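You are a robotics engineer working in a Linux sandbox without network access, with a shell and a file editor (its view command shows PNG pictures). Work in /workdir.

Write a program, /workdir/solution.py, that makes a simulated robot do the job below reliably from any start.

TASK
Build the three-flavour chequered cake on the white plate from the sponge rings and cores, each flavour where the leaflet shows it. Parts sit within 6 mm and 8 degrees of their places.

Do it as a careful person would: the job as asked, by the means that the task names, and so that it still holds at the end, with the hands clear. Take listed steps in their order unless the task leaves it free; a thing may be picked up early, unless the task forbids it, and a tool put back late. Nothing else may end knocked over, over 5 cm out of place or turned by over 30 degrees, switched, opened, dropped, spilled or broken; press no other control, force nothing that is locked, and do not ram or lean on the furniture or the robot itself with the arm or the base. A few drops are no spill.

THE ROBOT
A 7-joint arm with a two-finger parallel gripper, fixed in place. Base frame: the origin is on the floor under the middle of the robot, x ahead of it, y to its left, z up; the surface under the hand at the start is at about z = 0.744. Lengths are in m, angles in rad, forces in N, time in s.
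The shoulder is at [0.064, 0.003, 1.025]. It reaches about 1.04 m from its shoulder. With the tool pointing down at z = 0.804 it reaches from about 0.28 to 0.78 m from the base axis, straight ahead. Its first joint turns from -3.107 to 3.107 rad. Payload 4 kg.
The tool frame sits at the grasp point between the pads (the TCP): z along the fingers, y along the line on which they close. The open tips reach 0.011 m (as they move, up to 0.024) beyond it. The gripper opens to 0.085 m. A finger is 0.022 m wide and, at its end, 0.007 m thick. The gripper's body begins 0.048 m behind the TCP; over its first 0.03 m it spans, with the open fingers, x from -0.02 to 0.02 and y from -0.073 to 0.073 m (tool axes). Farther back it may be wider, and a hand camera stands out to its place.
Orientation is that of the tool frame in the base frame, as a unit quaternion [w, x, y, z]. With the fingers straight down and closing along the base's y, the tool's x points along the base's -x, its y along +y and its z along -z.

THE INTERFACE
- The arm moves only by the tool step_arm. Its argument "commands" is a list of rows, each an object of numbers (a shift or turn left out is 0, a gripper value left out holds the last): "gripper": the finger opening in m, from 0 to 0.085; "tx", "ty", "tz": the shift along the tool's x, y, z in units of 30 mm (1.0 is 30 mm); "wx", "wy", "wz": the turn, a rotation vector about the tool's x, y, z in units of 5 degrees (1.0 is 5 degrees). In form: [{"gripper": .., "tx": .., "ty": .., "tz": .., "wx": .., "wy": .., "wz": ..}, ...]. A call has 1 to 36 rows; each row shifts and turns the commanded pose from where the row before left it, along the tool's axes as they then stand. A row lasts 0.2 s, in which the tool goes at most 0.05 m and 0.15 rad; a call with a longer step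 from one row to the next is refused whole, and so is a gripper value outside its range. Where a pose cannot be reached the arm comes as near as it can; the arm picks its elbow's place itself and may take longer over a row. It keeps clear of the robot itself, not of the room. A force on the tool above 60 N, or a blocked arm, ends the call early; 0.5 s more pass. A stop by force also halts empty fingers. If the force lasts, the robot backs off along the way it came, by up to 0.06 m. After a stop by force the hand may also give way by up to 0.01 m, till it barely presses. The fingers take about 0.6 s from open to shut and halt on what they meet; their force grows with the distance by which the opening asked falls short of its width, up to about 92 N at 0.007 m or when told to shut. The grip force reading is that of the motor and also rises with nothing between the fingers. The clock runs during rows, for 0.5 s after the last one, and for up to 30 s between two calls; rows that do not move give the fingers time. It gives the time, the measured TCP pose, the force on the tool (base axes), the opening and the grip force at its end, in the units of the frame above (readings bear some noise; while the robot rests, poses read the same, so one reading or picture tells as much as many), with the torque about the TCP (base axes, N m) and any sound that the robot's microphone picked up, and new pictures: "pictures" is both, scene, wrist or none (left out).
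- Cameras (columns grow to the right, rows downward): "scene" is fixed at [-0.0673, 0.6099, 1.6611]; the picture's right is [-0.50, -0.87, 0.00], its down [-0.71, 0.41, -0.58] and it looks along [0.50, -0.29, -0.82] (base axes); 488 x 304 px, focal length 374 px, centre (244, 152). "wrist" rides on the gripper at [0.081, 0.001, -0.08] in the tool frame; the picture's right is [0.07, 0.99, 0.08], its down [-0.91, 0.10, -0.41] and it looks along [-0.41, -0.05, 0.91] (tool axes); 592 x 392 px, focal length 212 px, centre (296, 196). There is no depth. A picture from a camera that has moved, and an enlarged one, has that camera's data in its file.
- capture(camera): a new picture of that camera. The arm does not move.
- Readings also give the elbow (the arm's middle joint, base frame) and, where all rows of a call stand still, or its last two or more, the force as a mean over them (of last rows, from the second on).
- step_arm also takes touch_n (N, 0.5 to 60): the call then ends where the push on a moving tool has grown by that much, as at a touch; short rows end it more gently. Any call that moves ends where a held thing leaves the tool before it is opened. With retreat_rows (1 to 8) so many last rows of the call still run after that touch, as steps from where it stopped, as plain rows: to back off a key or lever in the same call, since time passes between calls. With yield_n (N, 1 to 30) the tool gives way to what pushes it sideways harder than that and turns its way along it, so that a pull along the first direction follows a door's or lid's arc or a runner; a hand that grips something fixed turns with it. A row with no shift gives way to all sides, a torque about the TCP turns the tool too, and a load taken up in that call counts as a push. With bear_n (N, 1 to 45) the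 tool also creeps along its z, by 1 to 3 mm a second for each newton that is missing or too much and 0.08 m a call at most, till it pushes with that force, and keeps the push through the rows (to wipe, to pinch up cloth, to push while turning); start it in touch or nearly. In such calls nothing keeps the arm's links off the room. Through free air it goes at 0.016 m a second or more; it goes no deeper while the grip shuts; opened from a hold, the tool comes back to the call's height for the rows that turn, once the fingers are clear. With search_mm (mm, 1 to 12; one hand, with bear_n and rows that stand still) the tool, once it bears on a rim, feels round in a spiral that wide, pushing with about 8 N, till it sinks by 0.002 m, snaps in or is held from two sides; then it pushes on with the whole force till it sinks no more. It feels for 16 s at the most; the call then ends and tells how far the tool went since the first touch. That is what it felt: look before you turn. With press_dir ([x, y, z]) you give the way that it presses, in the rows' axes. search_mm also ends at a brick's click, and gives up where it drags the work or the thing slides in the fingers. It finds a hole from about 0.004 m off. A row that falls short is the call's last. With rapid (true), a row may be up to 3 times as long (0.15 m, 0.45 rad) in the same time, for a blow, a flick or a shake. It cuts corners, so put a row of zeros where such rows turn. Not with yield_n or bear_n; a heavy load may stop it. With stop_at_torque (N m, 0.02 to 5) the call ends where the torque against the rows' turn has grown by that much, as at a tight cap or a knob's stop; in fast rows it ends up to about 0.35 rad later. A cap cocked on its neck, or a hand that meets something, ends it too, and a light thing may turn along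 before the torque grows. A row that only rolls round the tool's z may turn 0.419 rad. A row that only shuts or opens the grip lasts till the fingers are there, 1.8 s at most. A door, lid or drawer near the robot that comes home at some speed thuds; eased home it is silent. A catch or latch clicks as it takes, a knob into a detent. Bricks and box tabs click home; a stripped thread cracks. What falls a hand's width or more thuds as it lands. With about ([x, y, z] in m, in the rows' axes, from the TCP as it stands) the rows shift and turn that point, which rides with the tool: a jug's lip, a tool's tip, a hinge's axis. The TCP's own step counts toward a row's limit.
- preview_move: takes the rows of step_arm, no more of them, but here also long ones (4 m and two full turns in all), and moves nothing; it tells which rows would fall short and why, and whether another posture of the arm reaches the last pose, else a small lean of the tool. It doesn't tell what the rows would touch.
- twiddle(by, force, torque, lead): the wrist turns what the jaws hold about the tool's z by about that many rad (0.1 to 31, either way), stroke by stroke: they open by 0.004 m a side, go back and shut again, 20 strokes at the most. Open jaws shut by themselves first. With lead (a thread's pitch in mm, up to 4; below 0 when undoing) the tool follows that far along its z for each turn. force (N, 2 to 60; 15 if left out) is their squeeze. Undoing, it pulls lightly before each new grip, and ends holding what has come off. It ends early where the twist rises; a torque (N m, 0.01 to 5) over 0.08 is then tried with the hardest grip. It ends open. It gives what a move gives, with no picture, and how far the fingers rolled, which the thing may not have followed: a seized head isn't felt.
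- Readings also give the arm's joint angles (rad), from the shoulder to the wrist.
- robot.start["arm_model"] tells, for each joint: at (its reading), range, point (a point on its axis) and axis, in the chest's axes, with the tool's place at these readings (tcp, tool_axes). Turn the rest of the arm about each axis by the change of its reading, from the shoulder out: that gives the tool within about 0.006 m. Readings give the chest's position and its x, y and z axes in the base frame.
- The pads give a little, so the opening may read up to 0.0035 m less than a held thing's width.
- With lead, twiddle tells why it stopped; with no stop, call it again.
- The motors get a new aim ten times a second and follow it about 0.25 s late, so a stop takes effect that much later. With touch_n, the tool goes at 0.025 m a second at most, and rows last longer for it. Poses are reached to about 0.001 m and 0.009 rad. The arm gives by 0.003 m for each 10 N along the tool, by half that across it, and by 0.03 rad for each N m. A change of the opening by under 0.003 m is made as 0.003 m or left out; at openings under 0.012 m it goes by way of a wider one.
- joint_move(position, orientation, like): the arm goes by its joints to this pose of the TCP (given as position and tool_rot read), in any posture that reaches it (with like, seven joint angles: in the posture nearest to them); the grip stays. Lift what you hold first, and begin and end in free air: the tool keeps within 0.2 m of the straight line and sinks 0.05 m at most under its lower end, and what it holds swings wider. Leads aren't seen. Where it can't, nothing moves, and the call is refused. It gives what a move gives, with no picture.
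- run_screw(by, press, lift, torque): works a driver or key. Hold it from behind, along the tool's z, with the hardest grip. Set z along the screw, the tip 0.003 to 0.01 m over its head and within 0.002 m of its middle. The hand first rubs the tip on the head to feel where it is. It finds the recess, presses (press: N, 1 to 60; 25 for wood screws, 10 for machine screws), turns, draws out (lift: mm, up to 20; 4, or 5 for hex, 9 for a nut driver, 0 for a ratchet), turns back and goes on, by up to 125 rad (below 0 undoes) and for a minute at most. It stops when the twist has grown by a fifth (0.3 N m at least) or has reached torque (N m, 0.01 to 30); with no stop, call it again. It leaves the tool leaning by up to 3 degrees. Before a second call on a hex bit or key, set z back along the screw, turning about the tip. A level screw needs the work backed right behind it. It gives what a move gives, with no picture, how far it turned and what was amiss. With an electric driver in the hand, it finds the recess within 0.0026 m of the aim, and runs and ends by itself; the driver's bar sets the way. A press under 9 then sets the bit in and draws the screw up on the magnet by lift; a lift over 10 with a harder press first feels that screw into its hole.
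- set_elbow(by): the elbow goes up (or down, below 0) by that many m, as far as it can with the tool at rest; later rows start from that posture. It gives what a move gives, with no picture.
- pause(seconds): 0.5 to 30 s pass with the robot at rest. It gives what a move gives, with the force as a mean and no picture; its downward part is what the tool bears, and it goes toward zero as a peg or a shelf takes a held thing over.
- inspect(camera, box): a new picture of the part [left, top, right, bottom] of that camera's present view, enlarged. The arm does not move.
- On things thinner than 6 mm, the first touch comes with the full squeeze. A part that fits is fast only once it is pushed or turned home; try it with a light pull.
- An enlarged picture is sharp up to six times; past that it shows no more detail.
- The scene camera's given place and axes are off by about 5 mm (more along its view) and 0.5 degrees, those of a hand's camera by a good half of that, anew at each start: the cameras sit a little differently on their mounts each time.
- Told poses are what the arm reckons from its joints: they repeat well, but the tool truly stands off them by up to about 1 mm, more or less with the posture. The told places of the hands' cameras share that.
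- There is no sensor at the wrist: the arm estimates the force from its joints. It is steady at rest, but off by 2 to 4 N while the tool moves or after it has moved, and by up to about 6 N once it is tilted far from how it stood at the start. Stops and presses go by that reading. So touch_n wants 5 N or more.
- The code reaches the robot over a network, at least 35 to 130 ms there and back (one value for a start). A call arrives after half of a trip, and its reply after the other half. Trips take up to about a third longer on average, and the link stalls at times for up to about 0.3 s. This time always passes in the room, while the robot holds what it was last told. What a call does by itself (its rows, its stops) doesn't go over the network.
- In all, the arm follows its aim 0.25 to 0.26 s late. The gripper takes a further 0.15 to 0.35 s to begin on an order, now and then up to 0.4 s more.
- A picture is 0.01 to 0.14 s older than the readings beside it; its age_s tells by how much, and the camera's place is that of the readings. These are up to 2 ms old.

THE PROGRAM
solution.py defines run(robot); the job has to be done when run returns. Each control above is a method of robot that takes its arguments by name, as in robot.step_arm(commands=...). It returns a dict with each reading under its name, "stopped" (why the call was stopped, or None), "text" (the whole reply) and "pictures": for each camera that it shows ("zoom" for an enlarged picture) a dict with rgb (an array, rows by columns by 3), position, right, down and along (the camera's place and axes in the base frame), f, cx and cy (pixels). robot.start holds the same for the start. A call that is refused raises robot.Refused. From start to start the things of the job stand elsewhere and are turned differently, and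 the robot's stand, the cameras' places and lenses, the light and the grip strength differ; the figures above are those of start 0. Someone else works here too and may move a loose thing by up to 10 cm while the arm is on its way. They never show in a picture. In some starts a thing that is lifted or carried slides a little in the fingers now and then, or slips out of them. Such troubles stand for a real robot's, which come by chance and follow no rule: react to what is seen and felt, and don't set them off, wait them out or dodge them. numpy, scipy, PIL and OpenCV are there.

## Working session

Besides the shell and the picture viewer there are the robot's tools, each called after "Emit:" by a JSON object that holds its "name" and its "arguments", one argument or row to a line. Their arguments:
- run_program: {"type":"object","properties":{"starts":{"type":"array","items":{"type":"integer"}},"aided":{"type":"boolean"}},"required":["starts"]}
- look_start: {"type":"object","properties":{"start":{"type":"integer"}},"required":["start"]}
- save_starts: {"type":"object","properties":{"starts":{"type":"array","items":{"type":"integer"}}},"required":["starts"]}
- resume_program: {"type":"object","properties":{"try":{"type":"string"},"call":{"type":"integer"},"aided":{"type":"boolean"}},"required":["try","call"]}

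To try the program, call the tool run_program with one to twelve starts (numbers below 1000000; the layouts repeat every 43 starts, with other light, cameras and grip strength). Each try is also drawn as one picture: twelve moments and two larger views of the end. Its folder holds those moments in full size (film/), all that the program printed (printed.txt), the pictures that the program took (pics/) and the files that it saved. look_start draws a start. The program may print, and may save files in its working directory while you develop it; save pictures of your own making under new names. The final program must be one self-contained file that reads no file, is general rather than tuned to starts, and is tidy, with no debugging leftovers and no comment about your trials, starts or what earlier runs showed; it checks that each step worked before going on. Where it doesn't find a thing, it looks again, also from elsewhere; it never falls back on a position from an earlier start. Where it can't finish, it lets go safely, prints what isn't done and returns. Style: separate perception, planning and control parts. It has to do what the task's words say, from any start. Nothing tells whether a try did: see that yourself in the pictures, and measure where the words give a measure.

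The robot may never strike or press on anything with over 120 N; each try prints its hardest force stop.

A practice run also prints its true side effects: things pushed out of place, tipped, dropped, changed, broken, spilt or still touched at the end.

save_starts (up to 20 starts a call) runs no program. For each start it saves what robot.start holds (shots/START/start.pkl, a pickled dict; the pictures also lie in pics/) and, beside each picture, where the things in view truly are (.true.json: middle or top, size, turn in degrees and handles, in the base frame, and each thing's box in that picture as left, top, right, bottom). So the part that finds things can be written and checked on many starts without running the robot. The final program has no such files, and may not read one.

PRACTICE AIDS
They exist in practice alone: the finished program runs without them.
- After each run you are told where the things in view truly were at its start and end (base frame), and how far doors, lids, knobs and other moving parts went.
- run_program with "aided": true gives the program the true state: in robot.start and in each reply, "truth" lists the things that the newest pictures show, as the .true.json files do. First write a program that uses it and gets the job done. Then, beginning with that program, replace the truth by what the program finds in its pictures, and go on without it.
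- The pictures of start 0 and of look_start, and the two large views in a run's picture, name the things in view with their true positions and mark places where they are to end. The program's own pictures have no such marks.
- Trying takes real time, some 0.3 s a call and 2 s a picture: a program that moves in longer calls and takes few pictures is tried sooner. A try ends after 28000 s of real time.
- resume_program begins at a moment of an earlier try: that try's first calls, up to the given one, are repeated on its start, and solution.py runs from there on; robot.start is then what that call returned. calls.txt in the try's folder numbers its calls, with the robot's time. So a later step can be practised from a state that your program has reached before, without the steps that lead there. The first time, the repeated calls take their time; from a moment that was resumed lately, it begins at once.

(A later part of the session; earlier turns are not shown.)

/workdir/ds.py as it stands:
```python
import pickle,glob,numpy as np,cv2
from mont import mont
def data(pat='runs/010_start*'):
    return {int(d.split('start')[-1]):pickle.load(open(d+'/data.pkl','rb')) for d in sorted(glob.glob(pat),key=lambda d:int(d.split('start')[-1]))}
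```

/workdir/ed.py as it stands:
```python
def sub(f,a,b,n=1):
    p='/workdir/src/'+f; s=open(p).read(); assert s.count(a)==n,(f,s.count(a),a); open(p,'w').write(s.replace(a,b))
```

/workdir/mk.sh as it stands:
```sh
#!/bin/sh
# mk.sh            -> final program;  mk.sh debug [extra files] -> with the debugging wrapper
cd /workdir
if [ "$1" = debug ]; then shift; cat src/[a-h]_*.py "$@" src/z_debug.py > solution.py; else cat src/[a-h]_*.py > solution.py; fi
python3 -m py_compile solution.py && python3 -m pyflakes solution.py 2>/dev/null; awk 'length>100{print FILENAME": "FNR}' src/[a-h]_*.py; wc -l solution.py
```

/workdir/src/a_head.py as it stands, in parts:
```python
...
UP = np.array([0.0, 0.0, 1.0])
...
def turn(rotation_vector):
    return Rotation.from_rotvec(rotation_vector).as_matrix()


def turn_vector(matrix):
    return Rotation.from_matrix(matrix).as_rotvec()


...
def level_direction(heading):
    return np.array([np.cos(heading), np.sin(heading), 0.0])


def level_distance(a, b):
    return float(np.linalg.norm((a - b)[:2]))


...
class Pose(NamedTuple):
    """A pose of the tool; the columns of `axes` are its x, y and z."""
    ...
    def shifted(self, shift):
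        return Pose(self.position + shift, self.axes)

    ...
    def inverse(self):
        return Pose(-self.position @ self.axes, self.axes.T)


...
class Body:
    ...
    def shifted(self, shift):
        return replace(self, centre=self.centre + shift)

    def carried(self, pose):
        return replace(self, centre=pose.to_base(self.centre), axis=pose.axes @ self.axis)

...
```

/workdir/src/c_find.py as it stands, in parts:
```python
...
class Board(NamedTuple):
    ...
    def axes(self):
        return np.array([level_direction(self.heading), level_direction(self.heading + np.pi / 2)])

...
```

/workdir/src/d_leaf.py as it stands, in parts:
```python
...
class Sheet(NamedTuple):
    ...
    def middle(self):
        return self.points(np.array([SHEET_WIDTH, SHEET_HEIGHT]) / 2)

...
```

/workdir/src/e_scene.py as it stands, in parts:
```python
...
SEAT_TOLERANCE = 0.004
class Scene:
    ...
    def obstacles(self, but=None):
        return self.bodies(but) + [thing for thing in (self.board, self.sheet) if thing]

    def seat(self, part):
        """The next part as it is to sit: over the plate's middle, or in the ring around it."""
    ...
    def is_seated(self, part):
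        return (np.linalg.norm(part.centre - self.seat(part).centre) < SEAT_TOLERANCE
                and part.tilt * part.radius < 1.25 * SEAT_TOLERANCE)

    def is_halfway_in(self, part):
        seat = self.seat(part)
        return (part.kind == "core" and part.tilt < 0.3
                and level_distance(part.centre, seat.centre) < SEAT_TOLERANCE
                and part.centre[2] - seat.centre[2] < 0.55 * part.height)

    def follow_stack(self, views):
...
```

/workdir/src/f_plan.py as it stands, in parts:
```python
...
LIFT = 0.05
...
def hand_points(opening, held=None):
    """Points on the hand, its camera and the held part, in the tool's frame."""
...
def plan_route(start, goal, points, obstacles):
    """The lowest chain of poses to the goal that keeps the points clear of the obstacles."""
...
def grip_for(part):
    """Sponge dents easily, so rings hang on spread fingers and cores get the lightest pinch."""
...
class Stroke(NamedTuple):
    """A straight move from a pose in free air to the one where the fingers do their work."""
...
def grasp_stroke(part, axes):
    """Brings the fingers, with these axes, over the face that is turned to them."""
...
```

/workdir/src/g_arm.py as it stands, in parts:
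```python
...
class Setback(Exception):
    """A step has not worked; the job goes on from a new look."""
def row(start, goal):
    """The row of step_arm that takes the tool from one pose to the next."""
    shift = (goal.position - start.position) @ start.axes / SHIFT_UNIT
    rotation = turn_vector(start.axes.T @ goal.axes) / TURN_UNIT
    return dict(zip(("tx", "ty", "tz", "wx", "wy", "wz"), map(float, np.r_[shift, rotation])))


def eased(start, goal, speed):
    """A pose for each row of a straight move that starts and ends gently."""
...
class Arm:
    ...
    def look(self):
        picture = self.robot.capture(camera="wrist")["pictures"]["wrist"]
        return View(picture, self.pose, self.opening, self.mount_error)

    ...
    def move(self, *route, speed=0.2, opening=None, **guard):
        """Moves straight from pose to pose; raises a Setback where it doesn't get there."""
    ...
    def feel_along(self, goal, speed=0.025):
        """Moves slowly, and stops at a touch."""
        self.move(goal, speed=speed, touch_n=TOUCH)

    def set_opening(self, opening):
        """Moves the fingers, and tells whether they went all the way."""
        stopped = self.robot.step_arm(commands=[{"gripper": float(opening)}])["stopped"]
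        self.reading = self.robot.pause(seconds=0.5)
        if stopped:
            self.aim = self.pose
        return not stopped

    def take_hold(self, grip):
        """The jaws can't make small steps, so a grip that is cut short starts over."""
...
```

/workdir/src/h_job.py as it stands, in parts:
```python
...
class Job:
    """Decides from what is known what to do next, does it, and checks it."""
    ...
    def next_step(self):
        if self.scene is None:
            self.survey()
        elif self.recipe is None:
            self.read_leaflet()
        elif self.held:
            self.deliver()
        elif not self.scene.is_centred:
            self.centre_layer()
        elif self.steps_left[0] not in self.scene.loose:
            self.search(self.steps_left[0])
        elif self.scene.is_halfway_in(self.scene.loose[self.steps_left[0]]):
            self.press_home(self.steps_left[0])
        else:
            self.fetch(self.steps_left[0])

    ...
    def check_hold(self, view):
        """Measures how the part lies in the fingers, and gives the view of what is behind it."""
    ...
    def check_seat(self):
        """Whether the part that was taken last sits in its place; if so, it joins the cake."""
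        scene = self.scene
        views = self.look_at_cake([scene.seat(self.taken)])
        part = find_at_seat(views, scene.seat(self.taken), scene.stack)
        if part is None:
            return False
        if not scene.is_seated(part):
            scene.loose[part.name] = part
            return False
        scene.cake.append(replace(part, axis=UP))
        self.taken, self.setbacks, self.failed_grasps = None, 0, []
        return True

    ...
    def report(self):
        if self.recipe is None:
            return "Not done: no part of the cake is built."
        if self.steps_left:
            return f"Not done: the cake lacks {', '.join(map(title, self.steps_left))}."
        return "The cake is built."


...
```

```bash
cd /workdir && cat src/z_debug.py; cat dev.py; cat seats.py; cat sb.sh; cat tr.py
```

```text
# ---- debugging wrapper (not part of the final program) ----
import pickle as _pickle, time as _time, traceback as _tb
np.set_printoptions(suppress=True, linewidth=200)
_T = {}; _REC = []; _SUM = []; _NOW = [0]; _T0 = _time.time()
def _small(r):
    return dict(r, pictures={k: dict(p, rgb=cv2.imencode('.jpg', p['rgb'][..., ::-1], [cv2.IMWRITE_JPEG_QUALITY, 98, cv2.IMWRITE_JPEG_SAMPLING_FACTOR, cv2.IMWRITE_JPEG_SAMPLING_FACTOR_444])[1]) for k, p in (r.get('pictures') or {}).items()})
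class _Spy:
    def __init__(s, robot):
        s.r = robot; s.start = robot.start; s.Refused = robot.Refused; _REC.append(('start', {}, _small(robot.start)))
    def __getattr__(s, n):
        def f(**kw):
            r = getattr(s.r, n)(**kw); _REC.append((n, kw, _small(r)))
            if n == 'capture': _T.update({t['name']: t for t in r.get('truth', [])}); print('   pic', len(_REC) - 1)
            else:
                _NOW[0] = r['time']
                print('  ', n, len(kw.get('commands', [])), r['time'], r['position'], 'w', r['gripper_width'], r['finger_force'], 'F', r['wrist_force'], 'q', np.round(r['joint angles'], 1), r['stopped'] or '')
            return r
        return f
def _tn(b): return 'cake plate' if b.kind == 'plate' else f'{b.flavour} sponge core' if b.kind == 'core' else f'{b.kind.split()[0]} {b.flavour} sponge ring'
def _err(b):
    t = _T.get(_tn(b))
    if not t: return '%s %s sup %.2f tilt %.0f' % (_tn(b), b.centre.round(4), b.support, np.degrees(b.tilt))
    c = np.array(t['centre']) + UP * 0.0055 * (b.kind == 'plate')
    return '%s err %s sup %.2f tilt %.0f/%d' % (_tn(b), ((b.centre - c) * 1e3).round(1), b.support, np.degrees(b.tilt), t['tilt'])
def _wrap(owner, n, after=None):
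    g = owner[n] if isinstance(owner, dict) else getattr(owner, n)
    def f(*a, **k):
        if owner is Job: print('>', n, [x for x in a if isinstance(x, tuple) and isinstance(x[0], str)])
        t = _time.process_time(); r = g(*a, **k)
        if after: print('<', n, '%.1fs' % (_time.process_time() - t), after(r, *a))
        return r
    if isinstance(owner, dict): owner[n] = f
    else: setattr(owner, n, f)
def _axes(r, part, *a):
    if r is None: return None
    lean, tw = lean_and_twist(Pose(part.centre, r)); p = np.degrees(np.arccos(min(1, abs(r[:, 2] @ part.axis))))
    if p > 12 or part.tilt > 0.05: _SUM.append('%s t%.0f p%.0f' % (part.kind[:2], np.degrees(part.tilt), p))
    return '%s lean %.0f twist %.0f pitch %.0f' % (_err(part), np.degrees(np.linalg.norm(lean)), np.degrees(tw), p)
_wrap(Job, 'survey', lambda r, j: 'scale %.4f\n  ' % j.scene.plate.scale + '\n  '.join(map(_err, j.scene.bodies())))
_wrap(Job, 'read_leaflet', lambda r, j: (j.scene.sheet.match, [f for _, f in j.recipe]))
_wrap(Job, 'check_hold', lambda r, j, v: _err(j.held.carried(v.tool)) + ' in hand %s' % (j.held.centre * 1e3).round(1))
_wrap(Job, 'look_over_board', lambda r, j: '\n  '.join(map(_err, j.scene.bodies())))
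for _n in ('fetch', 'search', 'deliver', 'set_down', 'press_home', 'put', 'back_off', 'grasp', 'centre_layer'): _wrap(Job, _n)
_wrap(Job, 'check_seat', lambda r, j: r)
_wrap(globals(), 'plan_grasp', _axes)
_wrap(globals(), 'find_stack', lambda r, *a: None if r is None else (r * 1e3).round(1))
_wrap(globals(), 'find_at_seat', lambda r, v, seat, st: r and _err(r) + ' off seat %s' % ((r.centre - seat.centre) * 1e3).round(1))
_CALLS = []
def _keep(n):
    g = globals()[n]
    def f(views, *a):
        r = g(views, *a); _CALLS.append((n, [(v.tag, v.eye, v.axes) for v in (views if isinstance(views, list) else [views])], _pickle.loads(_pickle.dumps([[vars(b) for b in (x if isinstance(x, list) else [x])] for x in a])))); return r
    globals()[n] = f
_keep('find_at_seat'); _keep('keeps_its_place')
_wrap(globals(), 'keeps_its_place', lambda r, *a: r)
_wrap(Job, 'look_at_cake', lambda r, j, n: 'layer off %s plate %s' % ((j.scene.layer_offset * 1e3).round(1), _err(j.scene.plate)))
_look = Arm.look
def _lk(s): v = _look(s); v.tag = len(_REC) - 1; return v
Arm.look = _lk
_init = Setback.__init__
def _sb(s, m): _init(s, m); print('!!', m); _SUM.append('!%.0f %s' % (_NOW[0], m.replace('the commanded pose is now the measured one', '')[:70]))
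Setback.__init__ = _sb
_wrap(Job, 'report', lambda r, j: _SUM.append(r[:40] + ' ' + ','.join(f[:2] for _, f in j.recipe or [])))
_run = run
def run(robot):
    try: _run(_Spy(robot))
    except Exception: _SUM.append(_tb.format_exc()[-900:])
    _pickle.dump(_REC, open('rec.pkl', 'wb')); _pickle.dump(_CALLS, open('calls.pkl', 'wb'))
    if 'cake plate' in _T:
        p = _T['cake plate']; h = 0.025 * p['size'][0] / 0.172; S = [t for n, t in _T.items() if 'sponge' in n]
        d = np.array([np.subtract(t['centre'], p['centre']) for t in S]); z = (d[:, 2] - 0.002) % h - h / 2
        _SUM.append('TRUE xy<=%.1f z<=%.1f tilt<=%d' % (np.hypot(*d[:, :2].T).max() * 1e3, abs(z).max() * 1e3, max(t['tilt'] for t in S)))
    print(' ' * 2400); print('SUM %.0fs cpu %.0f real %.0f' % (_NOW[0], _time.process_time(), _time.time() - _T0), ' | '.join(_SUM))
import glob,sys,time
for f in sorted(glob.glob('/workdir/src/[a-h]_*.py')): exec(compile(open(f).read(),f,'exec'))
from ds import data
from mont import mont
np.set_printoptions(suppress=True,linewidth=200)
def mkview(e,m=np.zeros(6)):
    w,x,y,z=e['read']['tool_rot']
    return View(e['pic'],Pose(np.array(e['read']['position']),Rotation.from_quat([x,y,z,w]).as_matrix()),e['read']['gripper_width'],m)
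def kind_of(n): return 'plate' if 'plate' in n else 'core' if 'core' in n else n.split()[0]+' ring'
def true_scale(T): return np.mean([t['size'][0]/0.138 for n,t in T.items() if n.startswith('large')][:1]+[T['cake plate']['size'][0]/0.172])
def tbody(T,n):
    s=true_scale(T); c=np.array(T[n]['centre'])
    if n=='cake plate': c[2]+=0.0055*s
    return Body(kind_of(n),c,s,flavour=next((f for f in FLAVOURS if f in n),None))
def things(T): return [n for n in T if 'sponge' in n or n=='cake plate']
def draw(v,bodies,k=2,crop=None,mask=True,txt=None):
    im=v.rgb[:,:,::-1].astype('u1').copy(); im=cv2.resize(im,None,fx=k,fy=k,interpolation=cv2.INTER_CUBIC)
    if mask:
        cs,_=cv2.findContours(cv2.resize(v.clear,None,fx=k,fy=k,interpolation=0),cv2.RETR_LIST,1); cv2.drawContours(im,cs,-1,(255,255,0),1)
    for b in bodies:
        P=(v.project(outline(b,v.eye)[0])+.5)*k-.5
        for p in P: cv2.circle(im,tuple(np.clip(p*8,-1e5,1e5).round().astype(int)),int(4*k**.5),(255,0,0),-1,cv2.LINE_AA,3)
        cv2.putText(im,'%s %.2f %d'%((b.flavour or '')[:2],b.support,np.degrees(b.tilt)),tuple(np.clip(P.min(0),-1e4,1e4).astype(int)),0,0.4,(255,255,255),1)
    if crop is not None:
        c,h=crop; im=cv2.getRectSubPix(im,(int(2*h*k),int(2*h*k)),tuple(float(x) for x in (v.project(c)*k).round()+.5))
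    if txt: cv2.putText(im,txt,(3,12),0,0.45,(0,255,255),1)
    return im
import pickle
def recorded(run):
    """entries like the data sets', from a debug run's rec.pkl"""
    L=[]; T={}
    for i,(n,kw,r) in enumerate(pickle.load(open(run+'/rec.pkl','rb'))):
        if n=='capture':
            p=r['pictures']['wrist']; p['rgb']=cv2.imdecode(p['rgb'],1)[...,::-1].copy()
            T=T|{t['name']:t for t in r.get('truth',[])}; L.append(dict(tag=i,pic=r['pictures']['wrist'],truth=T,read=read))
        else: read=r
    return L
def calibrated(L):
    V=[mkview(e) for e in L[:8]]; T=L[7]['truth']; B=[tbody(T,n) for n in things(T)]
    return calibrate(V,B),B[0].scale
def contrast(view,body):
    face, around = face_pixels(view, body), face_pixels(view, body, (1.4, 1.7))
    if min(len(face), len(around)) < 30: return None
    inside, outside = (np.median(colours_at(view, pixels), axis=0) + 12 for pixels in (face, around))
    grain = np.hypot(*((colours_at(view, face + step) - colours_at(view, face - step)).sum(1) for step in np.eye(2)))
    ratio = np.log(inside / outside)
    return np.round([np.median(grain)/inside.sum(), ratio.std(), ratio.mean()],3)

def tname(b): return 'cake plate' if b.kind == 'plate' else f'{b.flavour} sponge core' if b.kind == 'core' else f'{b.kind.split()[0]} {b.flavour} sponge ring'
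def kept(pat,name):
    for d in sorted(glob.glob(pat),key=lambda d:int(d.split('start')[-1])):
        D={e['tag']:e for e in recorded(d)}
        for n,vs,args in pickle.load(open(d+'/calls.pkl','rb')):
            if n!=name: continue
            V=[]
            for tag,eye,axes in vs:
                v=mkview(D[tag]); v.eye,v.axes,v.tag=eye,axes,tag; V.append(v)
            yield d[5:],V,[[Body(**b) for b in a] for a in args],D[vs[-1][0]]['truth']
import sys,re,glob,numpy as np
for f in glob.glob(sys.argv[1]+'/printed.txt'):
  for l in open(f):
    if 'keeps_its' in l and 'False' in l: print(f,l)
    if 'find_at_seat' not in l: continue
    m=re.search(r'err \[(.*?)\].*sup (\S+) tilt (\d+)/.*seat \[(.*?)\]',l)
    if not m or np.linalg.norm([float(x) for x in m[4].split()])>2.5 or int(m[3])>6 or float(m[2])<0.58: print(f[5:16],l.strip()[19:])
#!/bin/sh
# sb.sh run before after : log round each setback, compactly
grep -n -B$2 -A$3 '^!!' $1/printed.txt | grep -v -E '^[0-9]+.(> check_hold|Looking)' | sed -e 's/ q \[[^]]*\]//' -e 's/the commanded pose is now the measured one//' -e 's/   step_arm/ s/' -e 's/ sponge//' | cut -c1-170
import pickle,sys,numpy as np
R=pickle.load(open(sys.argv[1]+'/rec.pkl','rb')); T={}
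for i,(n,kw,r) in enumerate(R):
    for t in r.get('truth',[]):
        o=T.get(t['name']); T[t['name']]=t
        if o and (o['centre']!=t['centre'] or o['tilt']!=t['tilt']) and int(sys.argv[2])<=i<=int((sys.argv[3:] or [9999])[0]): print(i,t['name'],t['centre'],t['tilt'])
```

```bash
cd /workdir && cat t16.py; cat ed.py; grep -h find_at_seat runs/018_start*/printed.txt | grep core | sed 's/.*s \(.*\) sponge core/\1/' | sort | cut -c1-120
```

```text
from dev import *
IM=[]
for d,V,((seat,),stack),T in kept('runs/018_start*','find_at_seat'):
    r=find_at_seat(V,seat,stack); tb=tbody(T,tname(seat))
    if r is None or np.linalg.norm(r.centre-tb.centre)>0.003:
        print(d,V[0].tag,seat.name,r and ((r.centre-tb.centre)*1e3).round(1), seat.colour, [np.median(colours_at(v,face_pixels(v,seat)),0) for v in V])
        IM+=[draw(v,[r or seat],1.5 if seat.hole else 4,crop=(seat.centre,106.7 if seat.hole else 40),mask=False,txt=d) for v in V]
mont(IM[:16],'v/a.png',4)
def sub(f,a,b,n=1):
    p='/workdir/src/'+f; s=open(p).read(); assert s.count(a)==n,(f,s.count(a),a); open(p,'w').write(s.replace(a,b))
cherry err [ 0.6 -2.   2.8] sup 0.71 tilt 0/0 off seat [ 0.3 -1.9  2.4]
cherry err [ 0.7  0.1 -0.3] sup 0.82 tilt 0/0 off seat [ 0.3  0.6 -0.3]
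cherry err [ 0.9  0.6 -0.5] sup 0.79 tilt 0/0 off seat [0.9 0.5 0.4]
cherry err [ 1.1 -0.9  0.6] sup 0.90 tilt 0/0 off seat [-0.4 -0.9 -0.5]
cherry err [ 1.4  0.3 -0.2] sup 0.75 tilt 0/0 off seat [ 0.7  0.3 -0.4]
cherry err [-0.1 -1.2  0.2] sup 0.83 tilt 0/0 off seat [ 0.2 -0.5 -0.3]
cherry err [-0.2 -0.5  0. ] sup 0.89 tilt 0/0 off seat [ 1.  -0.  -0.6]
cherry err [-0.5  0.3 -0.6] sup 0.84 tilt 0/0 off seat [ 0.8 -0.3 -0.4]
cherry err [-0.5 -0.8  2.6] sup 0.75 tilt 0/0 off seat [ 0.4 -2.   2.1]
cherry err [0.9 0.5 0.1] sup 0.79 tilt 0/0 off seat [ 0.6 -0.1 -0.4]
cocoa err [ 0.1 -0.4  3.2] sup 0.53 tilt 0/0 off seat [-0.5 -1.7  2.9]
cocoa err [ 0.1 -1.4  3.2] sup 0.65 tilt 0/0 off seat [ 0.6 -1.   2.6]
cocoa err [ 1.  -1.9  3.5] sup 0.72 tilt 0/0 off seat [ 0.  -1.5  3. ]
cocoa err [ 1.1 -0.8  3.1] sup 0.67 tilt 0/0 off seat [-0.2 -1.3  2.9]
cocoa err [-0.  -1.8  2.9] sup 0.65 tilt 0/0 off seat [ 0.1 -1.8  3.2]
cocoa err [-0.6  0.6  2.6] sup 0.70 tilt 0/0 off seat [0.1 1.6 3.5]
cocoa err [-1.   0.4  1. ] sup 0.67 tilt 0/0 off seat [ 0.  -0.   1.5]
cocoa err [-1.  -0.3  4.6] sup 0.69 tilt 0/0 off seat [0.1 0.  4.1]
cocoa err [-1.  -1.2  2.4] sup 0.62 tilt 0/0 off seat [-0.8 -0.3  1. ]
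cocoa err [-1.1 -1.4  3.8] sup 0.65 tilt 0/0 off seat [ 0.  -1.5  3.2]
cocoa err [-1.3  0.5  3.1] sup 0.67 tilt 0/0 off seat [-0.1  1.1  2.6]
lemon err [ 0.1 -0.4  0.8] sup 0.89 tilt 0/0 off seat [ 0.2 -0.4 -0.1]
lemon err [ 0.5  0.1 -0. ] sup 0.92 tilt 0/0 off seat [-0.3  0.2 -0.2]
lemon err [ 0.6 -0.3  0.3] sup 0.89 tilt 0/0 off seat [ 0.4  0.6 -0.5]
lemon err [ 1.  -0.2 -0. ] sup 0.91 tilt 0/0 off seat [-0.1  0.8  0. ]
lemon err [ 1.3 -0.6  0.4] sup 0.85 tilt 0/0 off seat [ 0.2 -0.9  0.2]
lemon err [-0.1  0.2  1.1] sup 0.92 tilt 0/0 off seat [ 0.3  0.3 -0.1]
lemon err [-0.3  0.1 -0.1] sup 0.90 tilt 0/0 off seat [ 0.3 -0.4 -0.3]
lemon err [-0.3  0.7  0.1] sup 0.86 tilt 0/0 off seat [ 0.1 -0.4 -0.4]
lemon err [-0.4  0.9 -0.3] sup 0.89 tilt 0/0 off seat [-0.4 -0.  -0.6]
lemon err [-1.3 -1.1  0.8] sup 0.86 tilt 0/0 off seat [-0.3  0.6 -0.6]
```

```bash
cd /workdir && python3 - <<'EOF'
from ed import sub
sub('e_scene.py','''        return (np.linalg.norm(part.centre - self.seat(part).centre) < SEAT_TOLERANCE
                and part.tilt * part.radius < 1.25 * SEAT_TOLERANCE)
''','''        seat = self.seat(part)
        unevenness = max(abs(part.centre[2] - seat.centre[2]), part.tilt * part.radius)
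        return (level_distance(part.centre, seat.centre) < SEAT_TOLERANCE
                and unevenness < 1.25 * SEAT_TOLERANCE)
''')
sub('h_job.py','''        scene.cake.append(replace(part, axis=UP))
''','''        scene.cake.append(replace(part, axis=UP) if part.hole else scene.seat(part))
''')
sub('h_job.py','''        return "The cake is built."
''','''        if not self.scene.is_centred:
            return "Not done: the top layer lies off the plate's middle."
        return "The cake is built."
''')
EOF
cat > src/y_faults.py <<'EOF'


# ---- fault injection for practice (not part of the final program) ----
_F = dict(rng=None, plan={}, now=None)
_MENU = MENU
def _fault_setup(job):
    if _F['rng'] is None:
        rng = _F['rng'] = np.random.default_rng(int(job.arm.robot.start['pictures']['wrist']['rgb'].sum()) + SEED)
        for i in rng.choice(9, COUNT, replace=False):
            m = _MENU[i % 3]
            if m: _F['plan'][int(i)] = m[rng.integers(len(m))]
def _note(job, s):
    print('FAULT', s); _SUM.append('#%d %s' % (len(job.scene.cake), s))
def _drop(job, s):
    g = grip_for(job.held); _note(job, s)
    job.arm.set_opening(g.release); job.arm.robot.pause(seconds=1.0); job.arm.set_opening(g.hold)
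    job.arm.aim = job.arm.pose
    raise Setback('left')
_grasp0, _travel0, _put0 = Job.grasp, Job.travel, Job.put
def _grasp(job, part, axes):
    _fault_setup(job); rng = _F['rng']
    _F['now'] = _F['plan'].pop(len(job.scene.cake), None)
    if _F['now'] == 'slide':
        d = axes @ np.array([rng.uniform(-1, 1) * (0.003 if part.hole else 0.007), 0, -rng.uniform(0.001, 0.008 if part.hole else 0.004)])
        r = turn(axes[:, 1] * rng.uniform(-0.2, 0.2))
        _note(job, 'slide %s %.0f' % ((d * 1e3).round(), np.degrees(np.linalg.norm(turn_vector(r)))))
        arm, stroke = job.arm, grasp_stroke(part, axes)
        arm.move(Pose(stroke.hover.position + d, r @ axes)); arm.feel_along(Pose(stroke.end.position + d, r @ axes)); arm.take_hold(grip_for(part))
        job.taken = job.scene.loose.pop(part.name)
        job.held, job.has_slid = part.carried(stroke.end.inverse()), False
        arm.move(Pose(stroke.end.position + d + UP * 0.03, r @ axes), stroke.end.shifted(UP * LIFT), speed=0.08)
        job.check_hold(arm.look()); return
    _grasp0(job, part, axes)
    if _F['now'] == 'lift': _F['now'] = None; _drop(job, 'lift')
def _travel(job, goal, opening=None):
    if job.held and _F['now'] == 'carry':
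        _F['now'] = None; share = _F['rng'].uniform(0.1, 1.0)
        poses = [job.arm.aim]
        for g in plan_route(job.arm.aim, goal, hand_points(job.arm.opening, job.held), job.scene.obstacles()): poses += eased(poses[-1], g, 0.15)
        poses = poses[:max(2, round(share * len(poses)))]
        job.arm.reading = job.arm.robot.step_arm(commands=[row(*p) for p in zip(poses, poses[1:])][:36])
        _drop(job, 'carry %.2f d%.0f h%.0f' % (share, 1e3 * level_distance(job.held.carried(job.arm.pose).centre, job.scene.plate.centre), 1e3 * (job.held.carried(job.arm.pose).centre[2] - job.scene.board_level)))
    _travel0(job, goal, opening)
def _put(job, stroke):
    if _F['now'] == 'offset':
        _F['now'] = None; d = level_direction(_F['rng'].uniform(0, 6.3)) * _F['rng'].uniform(0.004, 0.008)
        _note(job, 'offset %s' % (d[:2] * 1e3).round()); stroke = Stroke(*(p.shifted(d) for p in stroke))
    _put0(job, stroke)
Job.grasp, Job.travel, Job.put = _grasp, _travel, _put
EOF
cat > mkf.sh <<'EOF'
#!/bin/sh
# mkf.sh SEED COUNT "MENU" : debug build with injected faults
cd /workdir
printf '\nSEED, COUNT, MENU = %s, %s, %s\n' "$1" "$2" "$3" > /tmp/menu.py
./mk.sh debug /tmp/menu.py src/y_faults.py
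EOF
chmod +x mkf.sh; ./mkf.sh 0 6 "[['lift','offset','slide']]*3"
```

```text
1810 solution.py
```

Emit:
{"name": "run_program", "arguments": {
  "starts": [25,26,28,29],
  "aided": true
}}

```text
start 25: the program ran to its end; ended at 498 s after 339 calls; force stops 0; side effects: cake cherry outer on the floor; picture: runs/019_start25/film.png
truly, at the start (base frame, m): cake plate middle [0.642, 0.214, 0.766], turned -166.0 degrees; large cocoa sponge ring middle [0.648, 0.479, 0.771], turned 177.0 degrees; small lemon sponge ring middle [0.408, 0.063, 0.771], turned -160.0 degrees; cherry sponge core middle [0.551, 0.097, 0.771], turned 20.0 degrees; large lemon sponge ring middle [0.685, -0.045, 0.771], turned 48.0 degrees; small cherry sponge ring middle [0.474, 0.347, 0.771], turned -156.0 degrees; cocoa sponge core middle [0.404, 0.267, 0.771], turned -103.0 degrees; large cherry sponge ring middle [0.396, 0.491, 0.771], turned -158.0 degrees; small cocoa sponge ring middle [0.418, -0.067, 0.771], turned 153.0 degrees; lemon sponge core middle [0.564, -0.109, 0.771], turned -62.0 degrees
truly, at the end (base frame, m): cake plate middle [0.642, 0.214, 0.766], turned -166.0 degrees; large cocoa sponge ring middle [0.642, 0.213, 0.781], turned 129.0 degrees; large lemon sponge ring middle [0.642, 0.213, 0.807], turned 73.0 degrees; small cherry sponge ring middle [0.642, 0.214, 0.807], turned 114.0 degrees; large cherry sponge ring middle [-0.378, 0.427, 0.014], turned -64.0 degrees; small cocoa sponge ring middle [0.644, 0.212, 0.834], turned -177.0 degrees; lemon sponge core middle [0.644, 0.211, 0.833], turned -37.0 degrees; olive work board middle [0.551, 0.224, 0.749], turned -89.0 degrees
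                                                                                                                                                                                                                                                                                                                                                                                                                                                                                                                                                                                                                                                                                                                                                                                                                                                                                                                                                                                                                                                                                                                                                                                                                                                                                                                                                                                                                                                                                                                                                                                                                                                                                                                                                                                                                                                                                                                    
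SUM 498s cpu 28 real 514 #0 slide [1. 1. 7.] 6 | !74 the cocoa large ring is not in the fingers | #3 offset [ 6. -2.] | !200 the lemon large ring does not sit in its place | #4 lift | !253 left | !255 the cherry small ring is not in the fingers | #5 lift | !310 left | !312 the cocoa core is not in the fingers | #6 lift | !368 left | !370 the cherry large ring is not in the fingers | !376 the cherry large ring is not where it was | #8 offset [ 1. -4.] | !443 stopped in row 9: the force on the tool changed by as much as was aske | !458 the lemon core needs another grip | The cake is built. co,le,ch,le,ch,co,ch,co,le | TRUE xy<=1042.0 z<=4.2 tilt<=0

start 26: the program ran to its end; ended at 607 s after 352 calls; force stops 0; side effects: none; picture: runs/019_start26/film.png
truly, at the start (base frame, m): cake plate middle [0.684, -0.067, 0.764], turned -104.0 degrees; large lemon sponge ring middle [0.721, 0.123, 0.77], turned 26.0 degrees; small cocoa sponge ring middle [0.585, 0.114, 0.77], turned -157.0 degrees; cherry sponge core middle [0.578, -0.422, 0.77], turned 54.0 degrees; large cocoa sponge ring middle [0.629, -0.237, 0.77], turned 22.0 degrees; small cherry sponge ring middle [0.469, -0.38, 0.77], turned 158.0 degrees; lemon sponge core middle [0.54, 0.002, 0.77], turned -155.0 degrees; large cherry sponge ring middle [0.613, 0.301, 0.77], turned -172.0 degrees; small lemon sponge ring middle [0.444, -0.15, 0.77], turned 131.0 degrees; cocoa sponge core middle [0.585, -0.346, 0.77], turned -174.0 degrees
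truly, at the end (base frame, m): cake plate middle [0.685, -0.067, 0.764], turned -104.0 degrees; large lemon sponge ring middle [0.687, -0.07, 0.78], turned 10.0 degrees; large cocoa sponge ring middle [0.685, -0.067, 0.806], turned 39.0 degrees; small cherry sponge ring middle [0.684, -0.067, 0.806], turned -165.0 degrees; lemon sponge core middle [0.684, -0.067, 0.806], turned -91.0 degrees; large cherry sponge ring middle [0.684, -0.068, 0.833], turned -137.0 degrees; small lemon sponge ring middle [0.186, -0.086, 0.093], turned 129.0 degrees; cocoa sponge core middle [0.585, -0.346, 0.77], turned -174.0 degrees; olive work board middle [0.625, -0.054, 0.748], turned -106.0 degrees
                                                                                                                                                                                                                                                                                                                                                                                                                                                                                                                                                                                                                                                                                                                                                                                                                                                                                                                                                                                                                                                                                                                                                                                                                                                                                                                                                                                                                                                                                                                                                                              
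SUM 607s cpu 114 real 690 #1 offset [ 3. -3.] | !107 stopped in row 8: the force on the tool changed by as much as was aske | #2 offset [-4. -6.] | !150 stopped in row 8: the force on the tool changed by as much as was aske | #4 slide [-0.  0.  3.] 5 | #5 lift | !252 left | !254 the lemon core is not in the fingers | #6 lift | !310 left | !312 the cherry large ring is not in the fingers | #7 lift | !369 left | !371 the lemon small ring is not in the fingers | !375 the lemon small ring is not where it was | !392 the lemon small ring is not to be seen | !418 the lemon small ring is not to be seen | !450 the lemon small ring is not to be seen | !479 the lemon small ring is not to be seen | !506 the lemon small ring is not to be seen | !534 the lemon small ring is not to be seen | !567 the lemon small ring is not to be seen | !592 the lemon small ring is not to be seen | Not done: the cake lacks the lemon small le,co,ch,co,ch,le,ch,le,co | TRUE xy<=499.4 z<=9.2 tilt<=90

start 28: the program ran to its end; ended at 539 s after 367 calls; force stops 0; side effects: none; picture: runs/019_start28/film.png
truly, at the start (base frame, m): cake plate middle [0.597, 0.29, 0.76], turned -94.0 degrees; large lemon sponge ring middle [0.603, 0.463, 0.766], turned -20.0 degrees; small cocoa sponge ring middle [0.426, 0.424, 0.766], turned 17.0 degrees; cherry sponge core middle [0.64, -0.066, 0.766], turned 96.0 degrees; large cocoa sponge ring middle [0.609, 0.097, 0.766], turned -144.0 degrees; small cherry sponge ring middle [0.471, -0.075, 0.766], turned -133.0 degrees; lemon sponge core middle [0.446, 0.336, 0.766], turned -92.0 degrees; large cherry sponge ring middle [0.363, 0.592, 0.766], turned 78.0 degrees; small lemon sponge ring middle [0.412, 0.087, 0.766], turned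 60.0 degrees; cocoa sponge core middle [0.482, 0.211, 0.766], turned -113.0 degrees
truly, at the end (base frame, m): cake plate middle [0.597, 0.29, 0.76], turned -94.0 degrees; large lemon sponge ring middle [0.598, 0.29, 0.774], turned -32.0 degrees; large cocoa sponge ring middle [0.597, 0.289, 0.799], turned -126.0 degrees; large cherry sponge ring middle [0.596, 0.289, 0.823], turned 43.0 degrees; small lemon sponge ring middle [0.597, 0.289, 0.823], turned 5.0 degrees; cocoa sponge core middle [0.596, 0.289, 0.823], turned -113.0 degrees
                                                                                                                                                                                                                                                                                                                                                                                                                                                                                                                                                                                                                                                                                                                                                                                                                                                                                                                                                                                                                                                                                                                                                                                                                                                                                                                                                                                                                                                                                                                                                                                                                                                                                                                                                                                                                                                                                                               
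SUM 539s cpu 32 real 558 #0 slide [1. 1. 1.] 8 | #1 slide [-2. -2.  2.] 7 | #3 offset [6. 2.] | !182 the cocoa large ring does not sit in its place | !222 the cherry small ring is not where it was | !281 stopped in row 1: the held thing left the tool;  | #5 offset [-5. -3.] | !297 the lemon core does not sit in its place | co t30 p20 | !329 stopped in row 1: the held thing left the tool;  | !344 the lemon core needs another grip | #6 offset [-2.  5.] | !410 the cherry large ring does not sit in its place | #7 lift | !466 left | !468 the lemon small ring is not in the fingers | The cake is built. le,co,ch,co,ch,le,ch,le,co | TRUE xy<=2.0 z<=0.6 tilt<=0

start 29: the program ran to its end; ended at 554 s after 347 calls; force stops 0; side effects: none; picture: runs/019_start29/film.png
truly, at the start (base frame, m): cake plate middle [0.629, 0.02, 0.758], turned -94.0 degrees; large lemon sponge ring middle [0.683, 0.208, 0.763], turned 178.0 degrees; small cocoa sponge ring middle [0.512, -0.135, 0.763], turned -113.0 degrees; cherry sponge core middle [0.629, -0.314, 0.763], turned 22.0 degrees; large cocoa sponge ring middle [0.633, 0.384, 0.763], turned -99.0 degrees; small cherry sponge ring middle [0.487, 0.159, 0.763], turned 67.0 degrees; lemon sponge core middle [0.473, 0.079, 0.763], turned -122.0 degrees; large cherry sponge ring middle [0.664, -0.189, 0.763], turned 66.0 degrees; small lemon sponge ring middle [0.464, -0.329, 0.763], turned -56.0 degrees; cocoa sponge core middle [0.453, -0.026, 0.763], turned 167.0 degrees; olive work board middle [0.593, 0.01, 0.742], turned -93.0 degrees
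truly, at the end (base frame, m): cake plate middle [0.629, 0.02, 0.758], turned -94.0 degrees; large lemon sponge ring middle [0.629, 0.02, 0.772], turned -128.0 degrees; large cocoa sponge ring middle [0.63, 0.02, 0.796], turned -131.0 degrees; large cherry sponge ring middle [0.63, 0.021, 0.82], turned 86.0 degrees; small lemon sponge ring middle [0.63, 0.02, 0.82], turned -15.0 degrees; cocoa sponge core middle [0.63, 0.02, 0.82], turned -126.0 degrees; olive work board middle [0.593, 0.01, 0.742], turned -93.0 degrees
                                                                                                                                                                                                                                                                                                                                                                                                                                                                                                                                                                                                                                                                                                                                                                                                                                                                                                                                                                                                                                                                                                                                                                                                                                                                                                                                                                                                                                                                                                                                                                                                                                                                                                                                                                                                                                                                                                                                              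                                                                                                 
SUM 554s cpu 29 real 554 #0 lift | !101 left | !103 the lemon large ring is not in the fingers | #1 lift | !160 left | !162 the cocoa small ring is not in the fingers | #2 slide [ 5. -3.  1.] 2 | !230 the cherry core needs another grip | #4 slide [3. 1. 6.] 7 | !314 the cherry small ring is not in the fingers | #6 offset [-4. -6.] | !417 the cherry large ring does not sit in its place | #8 lift | !511 left | !513 the cocoa core is not in the fingers | The cake is built. le,co,ch,co,ch,le,ch,le,co | TRUE xy<=1.4 z<=0.0 tilt<=0
```

```bash
cd /workdir && grep -n -A32 'FAULT lift' runs/019_start25/printed.txt | tail -34 | sed -e 's/ q \[[^]]*\]//' | cut -c1-170; python3 tr.py runs/019_start25 235 260; echo; grep -n -B8 -A16 'FAULT lift' runs/019_start26/printed.txt | tail -25 | sed -e 's/ q \[[^]]*\]//' | cut -c1-170; python3 tr.py runs/019_start26 235 300
```

```text
--
419:FAULT lift
420-   step_arm 1 363.4 [0.3944, 0.491, 0.8325] w 0.0641 0.0 F [0.0, -0.1, -1.3] 
421-   pause 0 364.5 [0.3944, 0.4909, 0.8323] w 0.0641 0.1 F [0.1, -0.1, -1.3] 
422-   pause 0 366.1 [0.3944, 0.4909, 0.8323] w 0.0641 0.0 F [0.1, -0.1, -1.3] 
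423-   step_arm 1 367.2 [0.3944, 0.4909, 0.8323] w 0.0751 0.1 F [0.1, -0.2, -1.3] 
424-   pause 0 368.3 [0.3944, 0.4909, 0.8323] w 0.0751 0.1 F [0.1, -0.2, -1.3] 
425-!! left
426-Looking again: left.
427-> back_off []
428-   step_arm 7 370.3 [0.3943, 0.4907, 0.883] w 0.0751 0.0 F [-1.6, 0.9, -0.9] 
429-   pic 254
430-> check_hold []
431-!! the cherry large ring is not in the fingers
432-> fetch [('large ring', 'cherry')]
433-   step_arm 15 374.1 [0.3063, 0.4495, 0.8747] w 0.0853 0.0 F [-0.1, 2.0, -0.1] 
434-   pic 256
435-   step_arm 7 376.2 [0.4383, 0.4016, 0.8735] w 0.0853 0.0 F [-0.5, 0.8, -0.9] 
436-   pic 258
437-!! the cherry large ring is not where it was
438-Looking again: the cherry large ring is not where it was.
439-> back_off []
440-   step_arm 7 379.1 [0.4379, 0.4017, 0.9235] w 0.0853 0.0 F [0.9, 0.2, -2.3] 
441-> search [('large ring', 'cherry')]
442-> check_seat []
443-> look_at_cake []
444-   step_arm 15 382.7 [0.5609, 0.3263, 0.9353] w 0.0853 0.1 F [-1.6, 0.8, -0.3] 
445-   pic 261
446-   step_arm 9 385.1 [0.586, 0.0876, 0.9355] w 0.0853 0.1 F [-0.7, 1.7, 2.1] 
447-   pic 263
448-< find_stack 0.1s [ 0.2 -0.3  0. ]
449-< look_at_cake 0.1s layer off [-0.3 -0.1  0. ] plate cake plate err [-0.1 -0.   0.8] sup 0.98 tilt 0/0
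450-< find_at_seat 1.4s large cherry sponge ring err [1019.1 -213.3  820.6] sup 0.42 tilt 0/0 off seat [-0.7 -0.3  1.3]
451-< check_seat 1.5s True
244 large cherry sponge ring [0.395, 0.491, 0.771] 1
246 large cherry sponge ring [0.395, 0.491, 0.822] 1
248 large cherry sponge ring [0.328, 0.488, 0.752] 18
249 large cherry sponge ring [-0.368, 0.47, 0.016] 2
250 large cherry sponge ring [-0.378, 0.427, 0.014] 0

427-   step_arm 3 356.0 [0.4449, -0.151, 0.8265] w 0.0097 0.2 F [0.3, 0.9, 0.4] 
428-   step_arm 10 358.6 [0.445, -0.1507, 0.7895] w 0.0099 0.1 F [1.0, -0.5, 1.5] 
429-   step_arm 1 359.9 [0.4451, -0.1508, 0.7899] w 0.0269 0.0 F [1.3, -0.6, 2.2] 
430-   pause 0 360.9 [0.4451, -0.1508, 0.7899] w 0.0269 0.0 F [1.2, -0.4, 2.2] 
431-   step_arm 6 362.7 [0.445, -0.1512, 0.8395] w 0.0269 0.1 F [0.3, -0.7, -1.1] 
432-   pic 247
433-> check_hold []
434-< check_hold 0.0s small lemon sponge ring err [ 0.4 -0.2 -0.5] sup 0.83 tilt 0/0 in hand [-0.6  0.2 20. ]
435:FAULT lift
436-   step_arm 1 364.0 [0.4446, -0.1507, 0.8398] w 0.0152 0.1 F [1.3, -2.2, 0.1] 
437-   pause 0 365.0 [0.4446, -0.1507, 0.8396] w 0.0152 0.1 F [1.5, -2.0, 0.1] 
438-   pause 0 366.6 [0.4446, -0.1507, 0.8397] w 0.0152 0.0 F [1.4, -2.1, 0.0] 
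439-   step_arm 1 367.8 [0.4446, -0.1507, 0.8397] w 0.0271 0.0 F [1.5, -2.0, 0.1] 
440-   pause 0 368.8 [0.4446, -0.1507, 0.8397] w 0.0271 0.1 F [1.3, -2.1, 0.2] 
441-!! left
442-Looking again: left.
443-> back_off []
444-   step_arm 7 370.8 [0.4447, -0.1513, 0.8898] w 0.0271 0.1 F [-1.1, -1.4, -0.6] 
445-   pic 254
446-> check_hold []
447-!! the lemon small ring is not in the fingers
448-> fetch [('small ring', 'lemon')]
449-   step_arm 7 373.0 [0.3672, -0.2114, 0.9003] w 0.0851 0.1 F [1.0, 0.7, 0.6] 
450-   pic 256
451-   step_arm 7 375.1 [0.3843, -0.0727, 0.8991] w 0.0851 0.0 F [-1.1, -0.5, -0.2] 
244 small lemon sponge ring [0.444, -0.151, 0.77] 0
246 small lemon sponge ring [0.444, -0.151, 0.82] 0
248 small lemon sponge ring [0.277, -0.126, 0.213] 104
249 small lemon sponge ring [0.186, -0.086, 0.093] 90
```

```bash
cd /workdir && grep -n -B10 -A10 '^!! stopped in row 1' runs/019_start28/printed.txt | sed -e 's/ q \[[^]]*\]//' | cut -c1-190
```

```text
315-   pic 178
316-< plan_grasp 0.2s lemon sponge core err [ 0.5 -0.3 -0.3] sup 0.93 tilt 0/0 lean 0 twist -0 pitch 0
317-   step_arm 7 274.5 [0.4464, 0.3357, 0.8192] w 0.0541 0.0 F [-0.1, 1.8, -1.3] 
318-   pic 180
319-> grasp []
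320-   step_arm 3 275.8 [0.4466, 0.336, 0.8205] w 0.0541 0.1 F [0.3, 1.1, -1.0] 
321-   step_arm 8 277.9 [0.4467, 0.336, 0.7903] w 0.0541 0.2 F [-1.9, 0.3, 2.3] 
322-   step_arm 1 278.9 [0.4467, 0.336, 0.7907] w 0.0408 6.7 F [-1.9, 0.3, 2.8] 
323-   pause 0 280.0 [0.4467, 0.336, 0.7912] w 0.0425 0.6 F [-2.0, 0.4, 2.0] 
324-   step_arm 6 280.6 [0.447, 0.336, 0.7958] w 0.0425 0.1 F [-0.9, 0.5, 0.8] stopped in row 1: the held thing left the tool; the commanded pose is now the measured one
325:!! stopped in row 1: the held thing left the tool; the commanded pose is now the measured one
326-Looking again: stopped in row 1: the held thing left the tool; the commanded pose is now the measured one.
327-> back_off []
328-   step_arm 7 282.5 [0.4469, 0.3364, 0.8457] w 0.0425 0.8 F [-0.3, 0.7, -3.1] 
329-   pic 187
330-> check_hold []
331-< keeps_its_place 0.0s True
332-< check_hold 0.0s lemon sponge core err [-0.2  0.1  0.3] sup 0.90 tilt 0/0 in hand [-0.3  0.2 25.4]
333-> deliver []
334-   step_arm 9 285.0 [0.5959, 0.2882, 0.8682] w 0.0425 0.5 F [-1.2, -0.1, -1.0] 
335-   pic 189
--
377-   pic 211
378-< plan_grasp 0.1s lemon sponge core err [-0.4 -0.3 -0.4] sup 0.88 tilt 30/30 lean 10 twist -0 pitch 20
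379-   step_arm 7 322.0 [0.6091, 0.2941, 0.8739] w 0.0541 0.0 F [-0.2, 1.3, -0.6] 
380-   pic 213
381-> grasp []
382-   step_arm 3 323.2 [0.6092, 0.2942, 0.8746] w 0.0541 0.0 F [-0.4, 1.4, -0.5] 
383-   step_arm 10 325.8 [0.6038, 0.2919, 0.8396] w 0.0541 0.0 F [-0.5, 1.1, 0.2] 
384-   step_arm 1 326.8 [0.6038, 0.2922, 0.84] w 0.0411 7.3 F [-1.1, 1.1, 1.0] 
385-   pause 0 327.9 [0.6038, 0.2916, 0.8398] w 0.0425 0.6 F [-0.5, 1.5, 1.2] 
386-   step_arm 6 328.6 [0.6039, 0.2918, 0.8445] w 0.0425 0.5 F [-1.9, 2.0, -1.2] stopped in row 1: the held thing left the tool; the commanded pose is now the measured one
387:!! stopped in row 1: the held thing left the tool; the commanded pose is now the measured one
388-Looking again: stopped in row 1: the held thing left the tool; the commanded pose is now the measured one.
389-> back_off []
390-   step_arm 7 330.6 [0.6037, 0.2913, 0.895] w 0.0425 0.9 F [0.3, -1.3, -0.7] 
391-   pic 220
392-> check_hold []
393-< keeps_its_place 0.0s False
394-< check_hold 0.0s lemon sponge core err [2.6 0.9 1.7] sup 0.80 tilt 30/20 in hand [ 0.3  0.8 25.6]
395-> deliver []
396-   step_arm 9 333.0 [0.5883, 0.2845, 0.867] w 0.0425 0.8 F [0.9, 1.3, -2.0] 
397-   pic 222
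```

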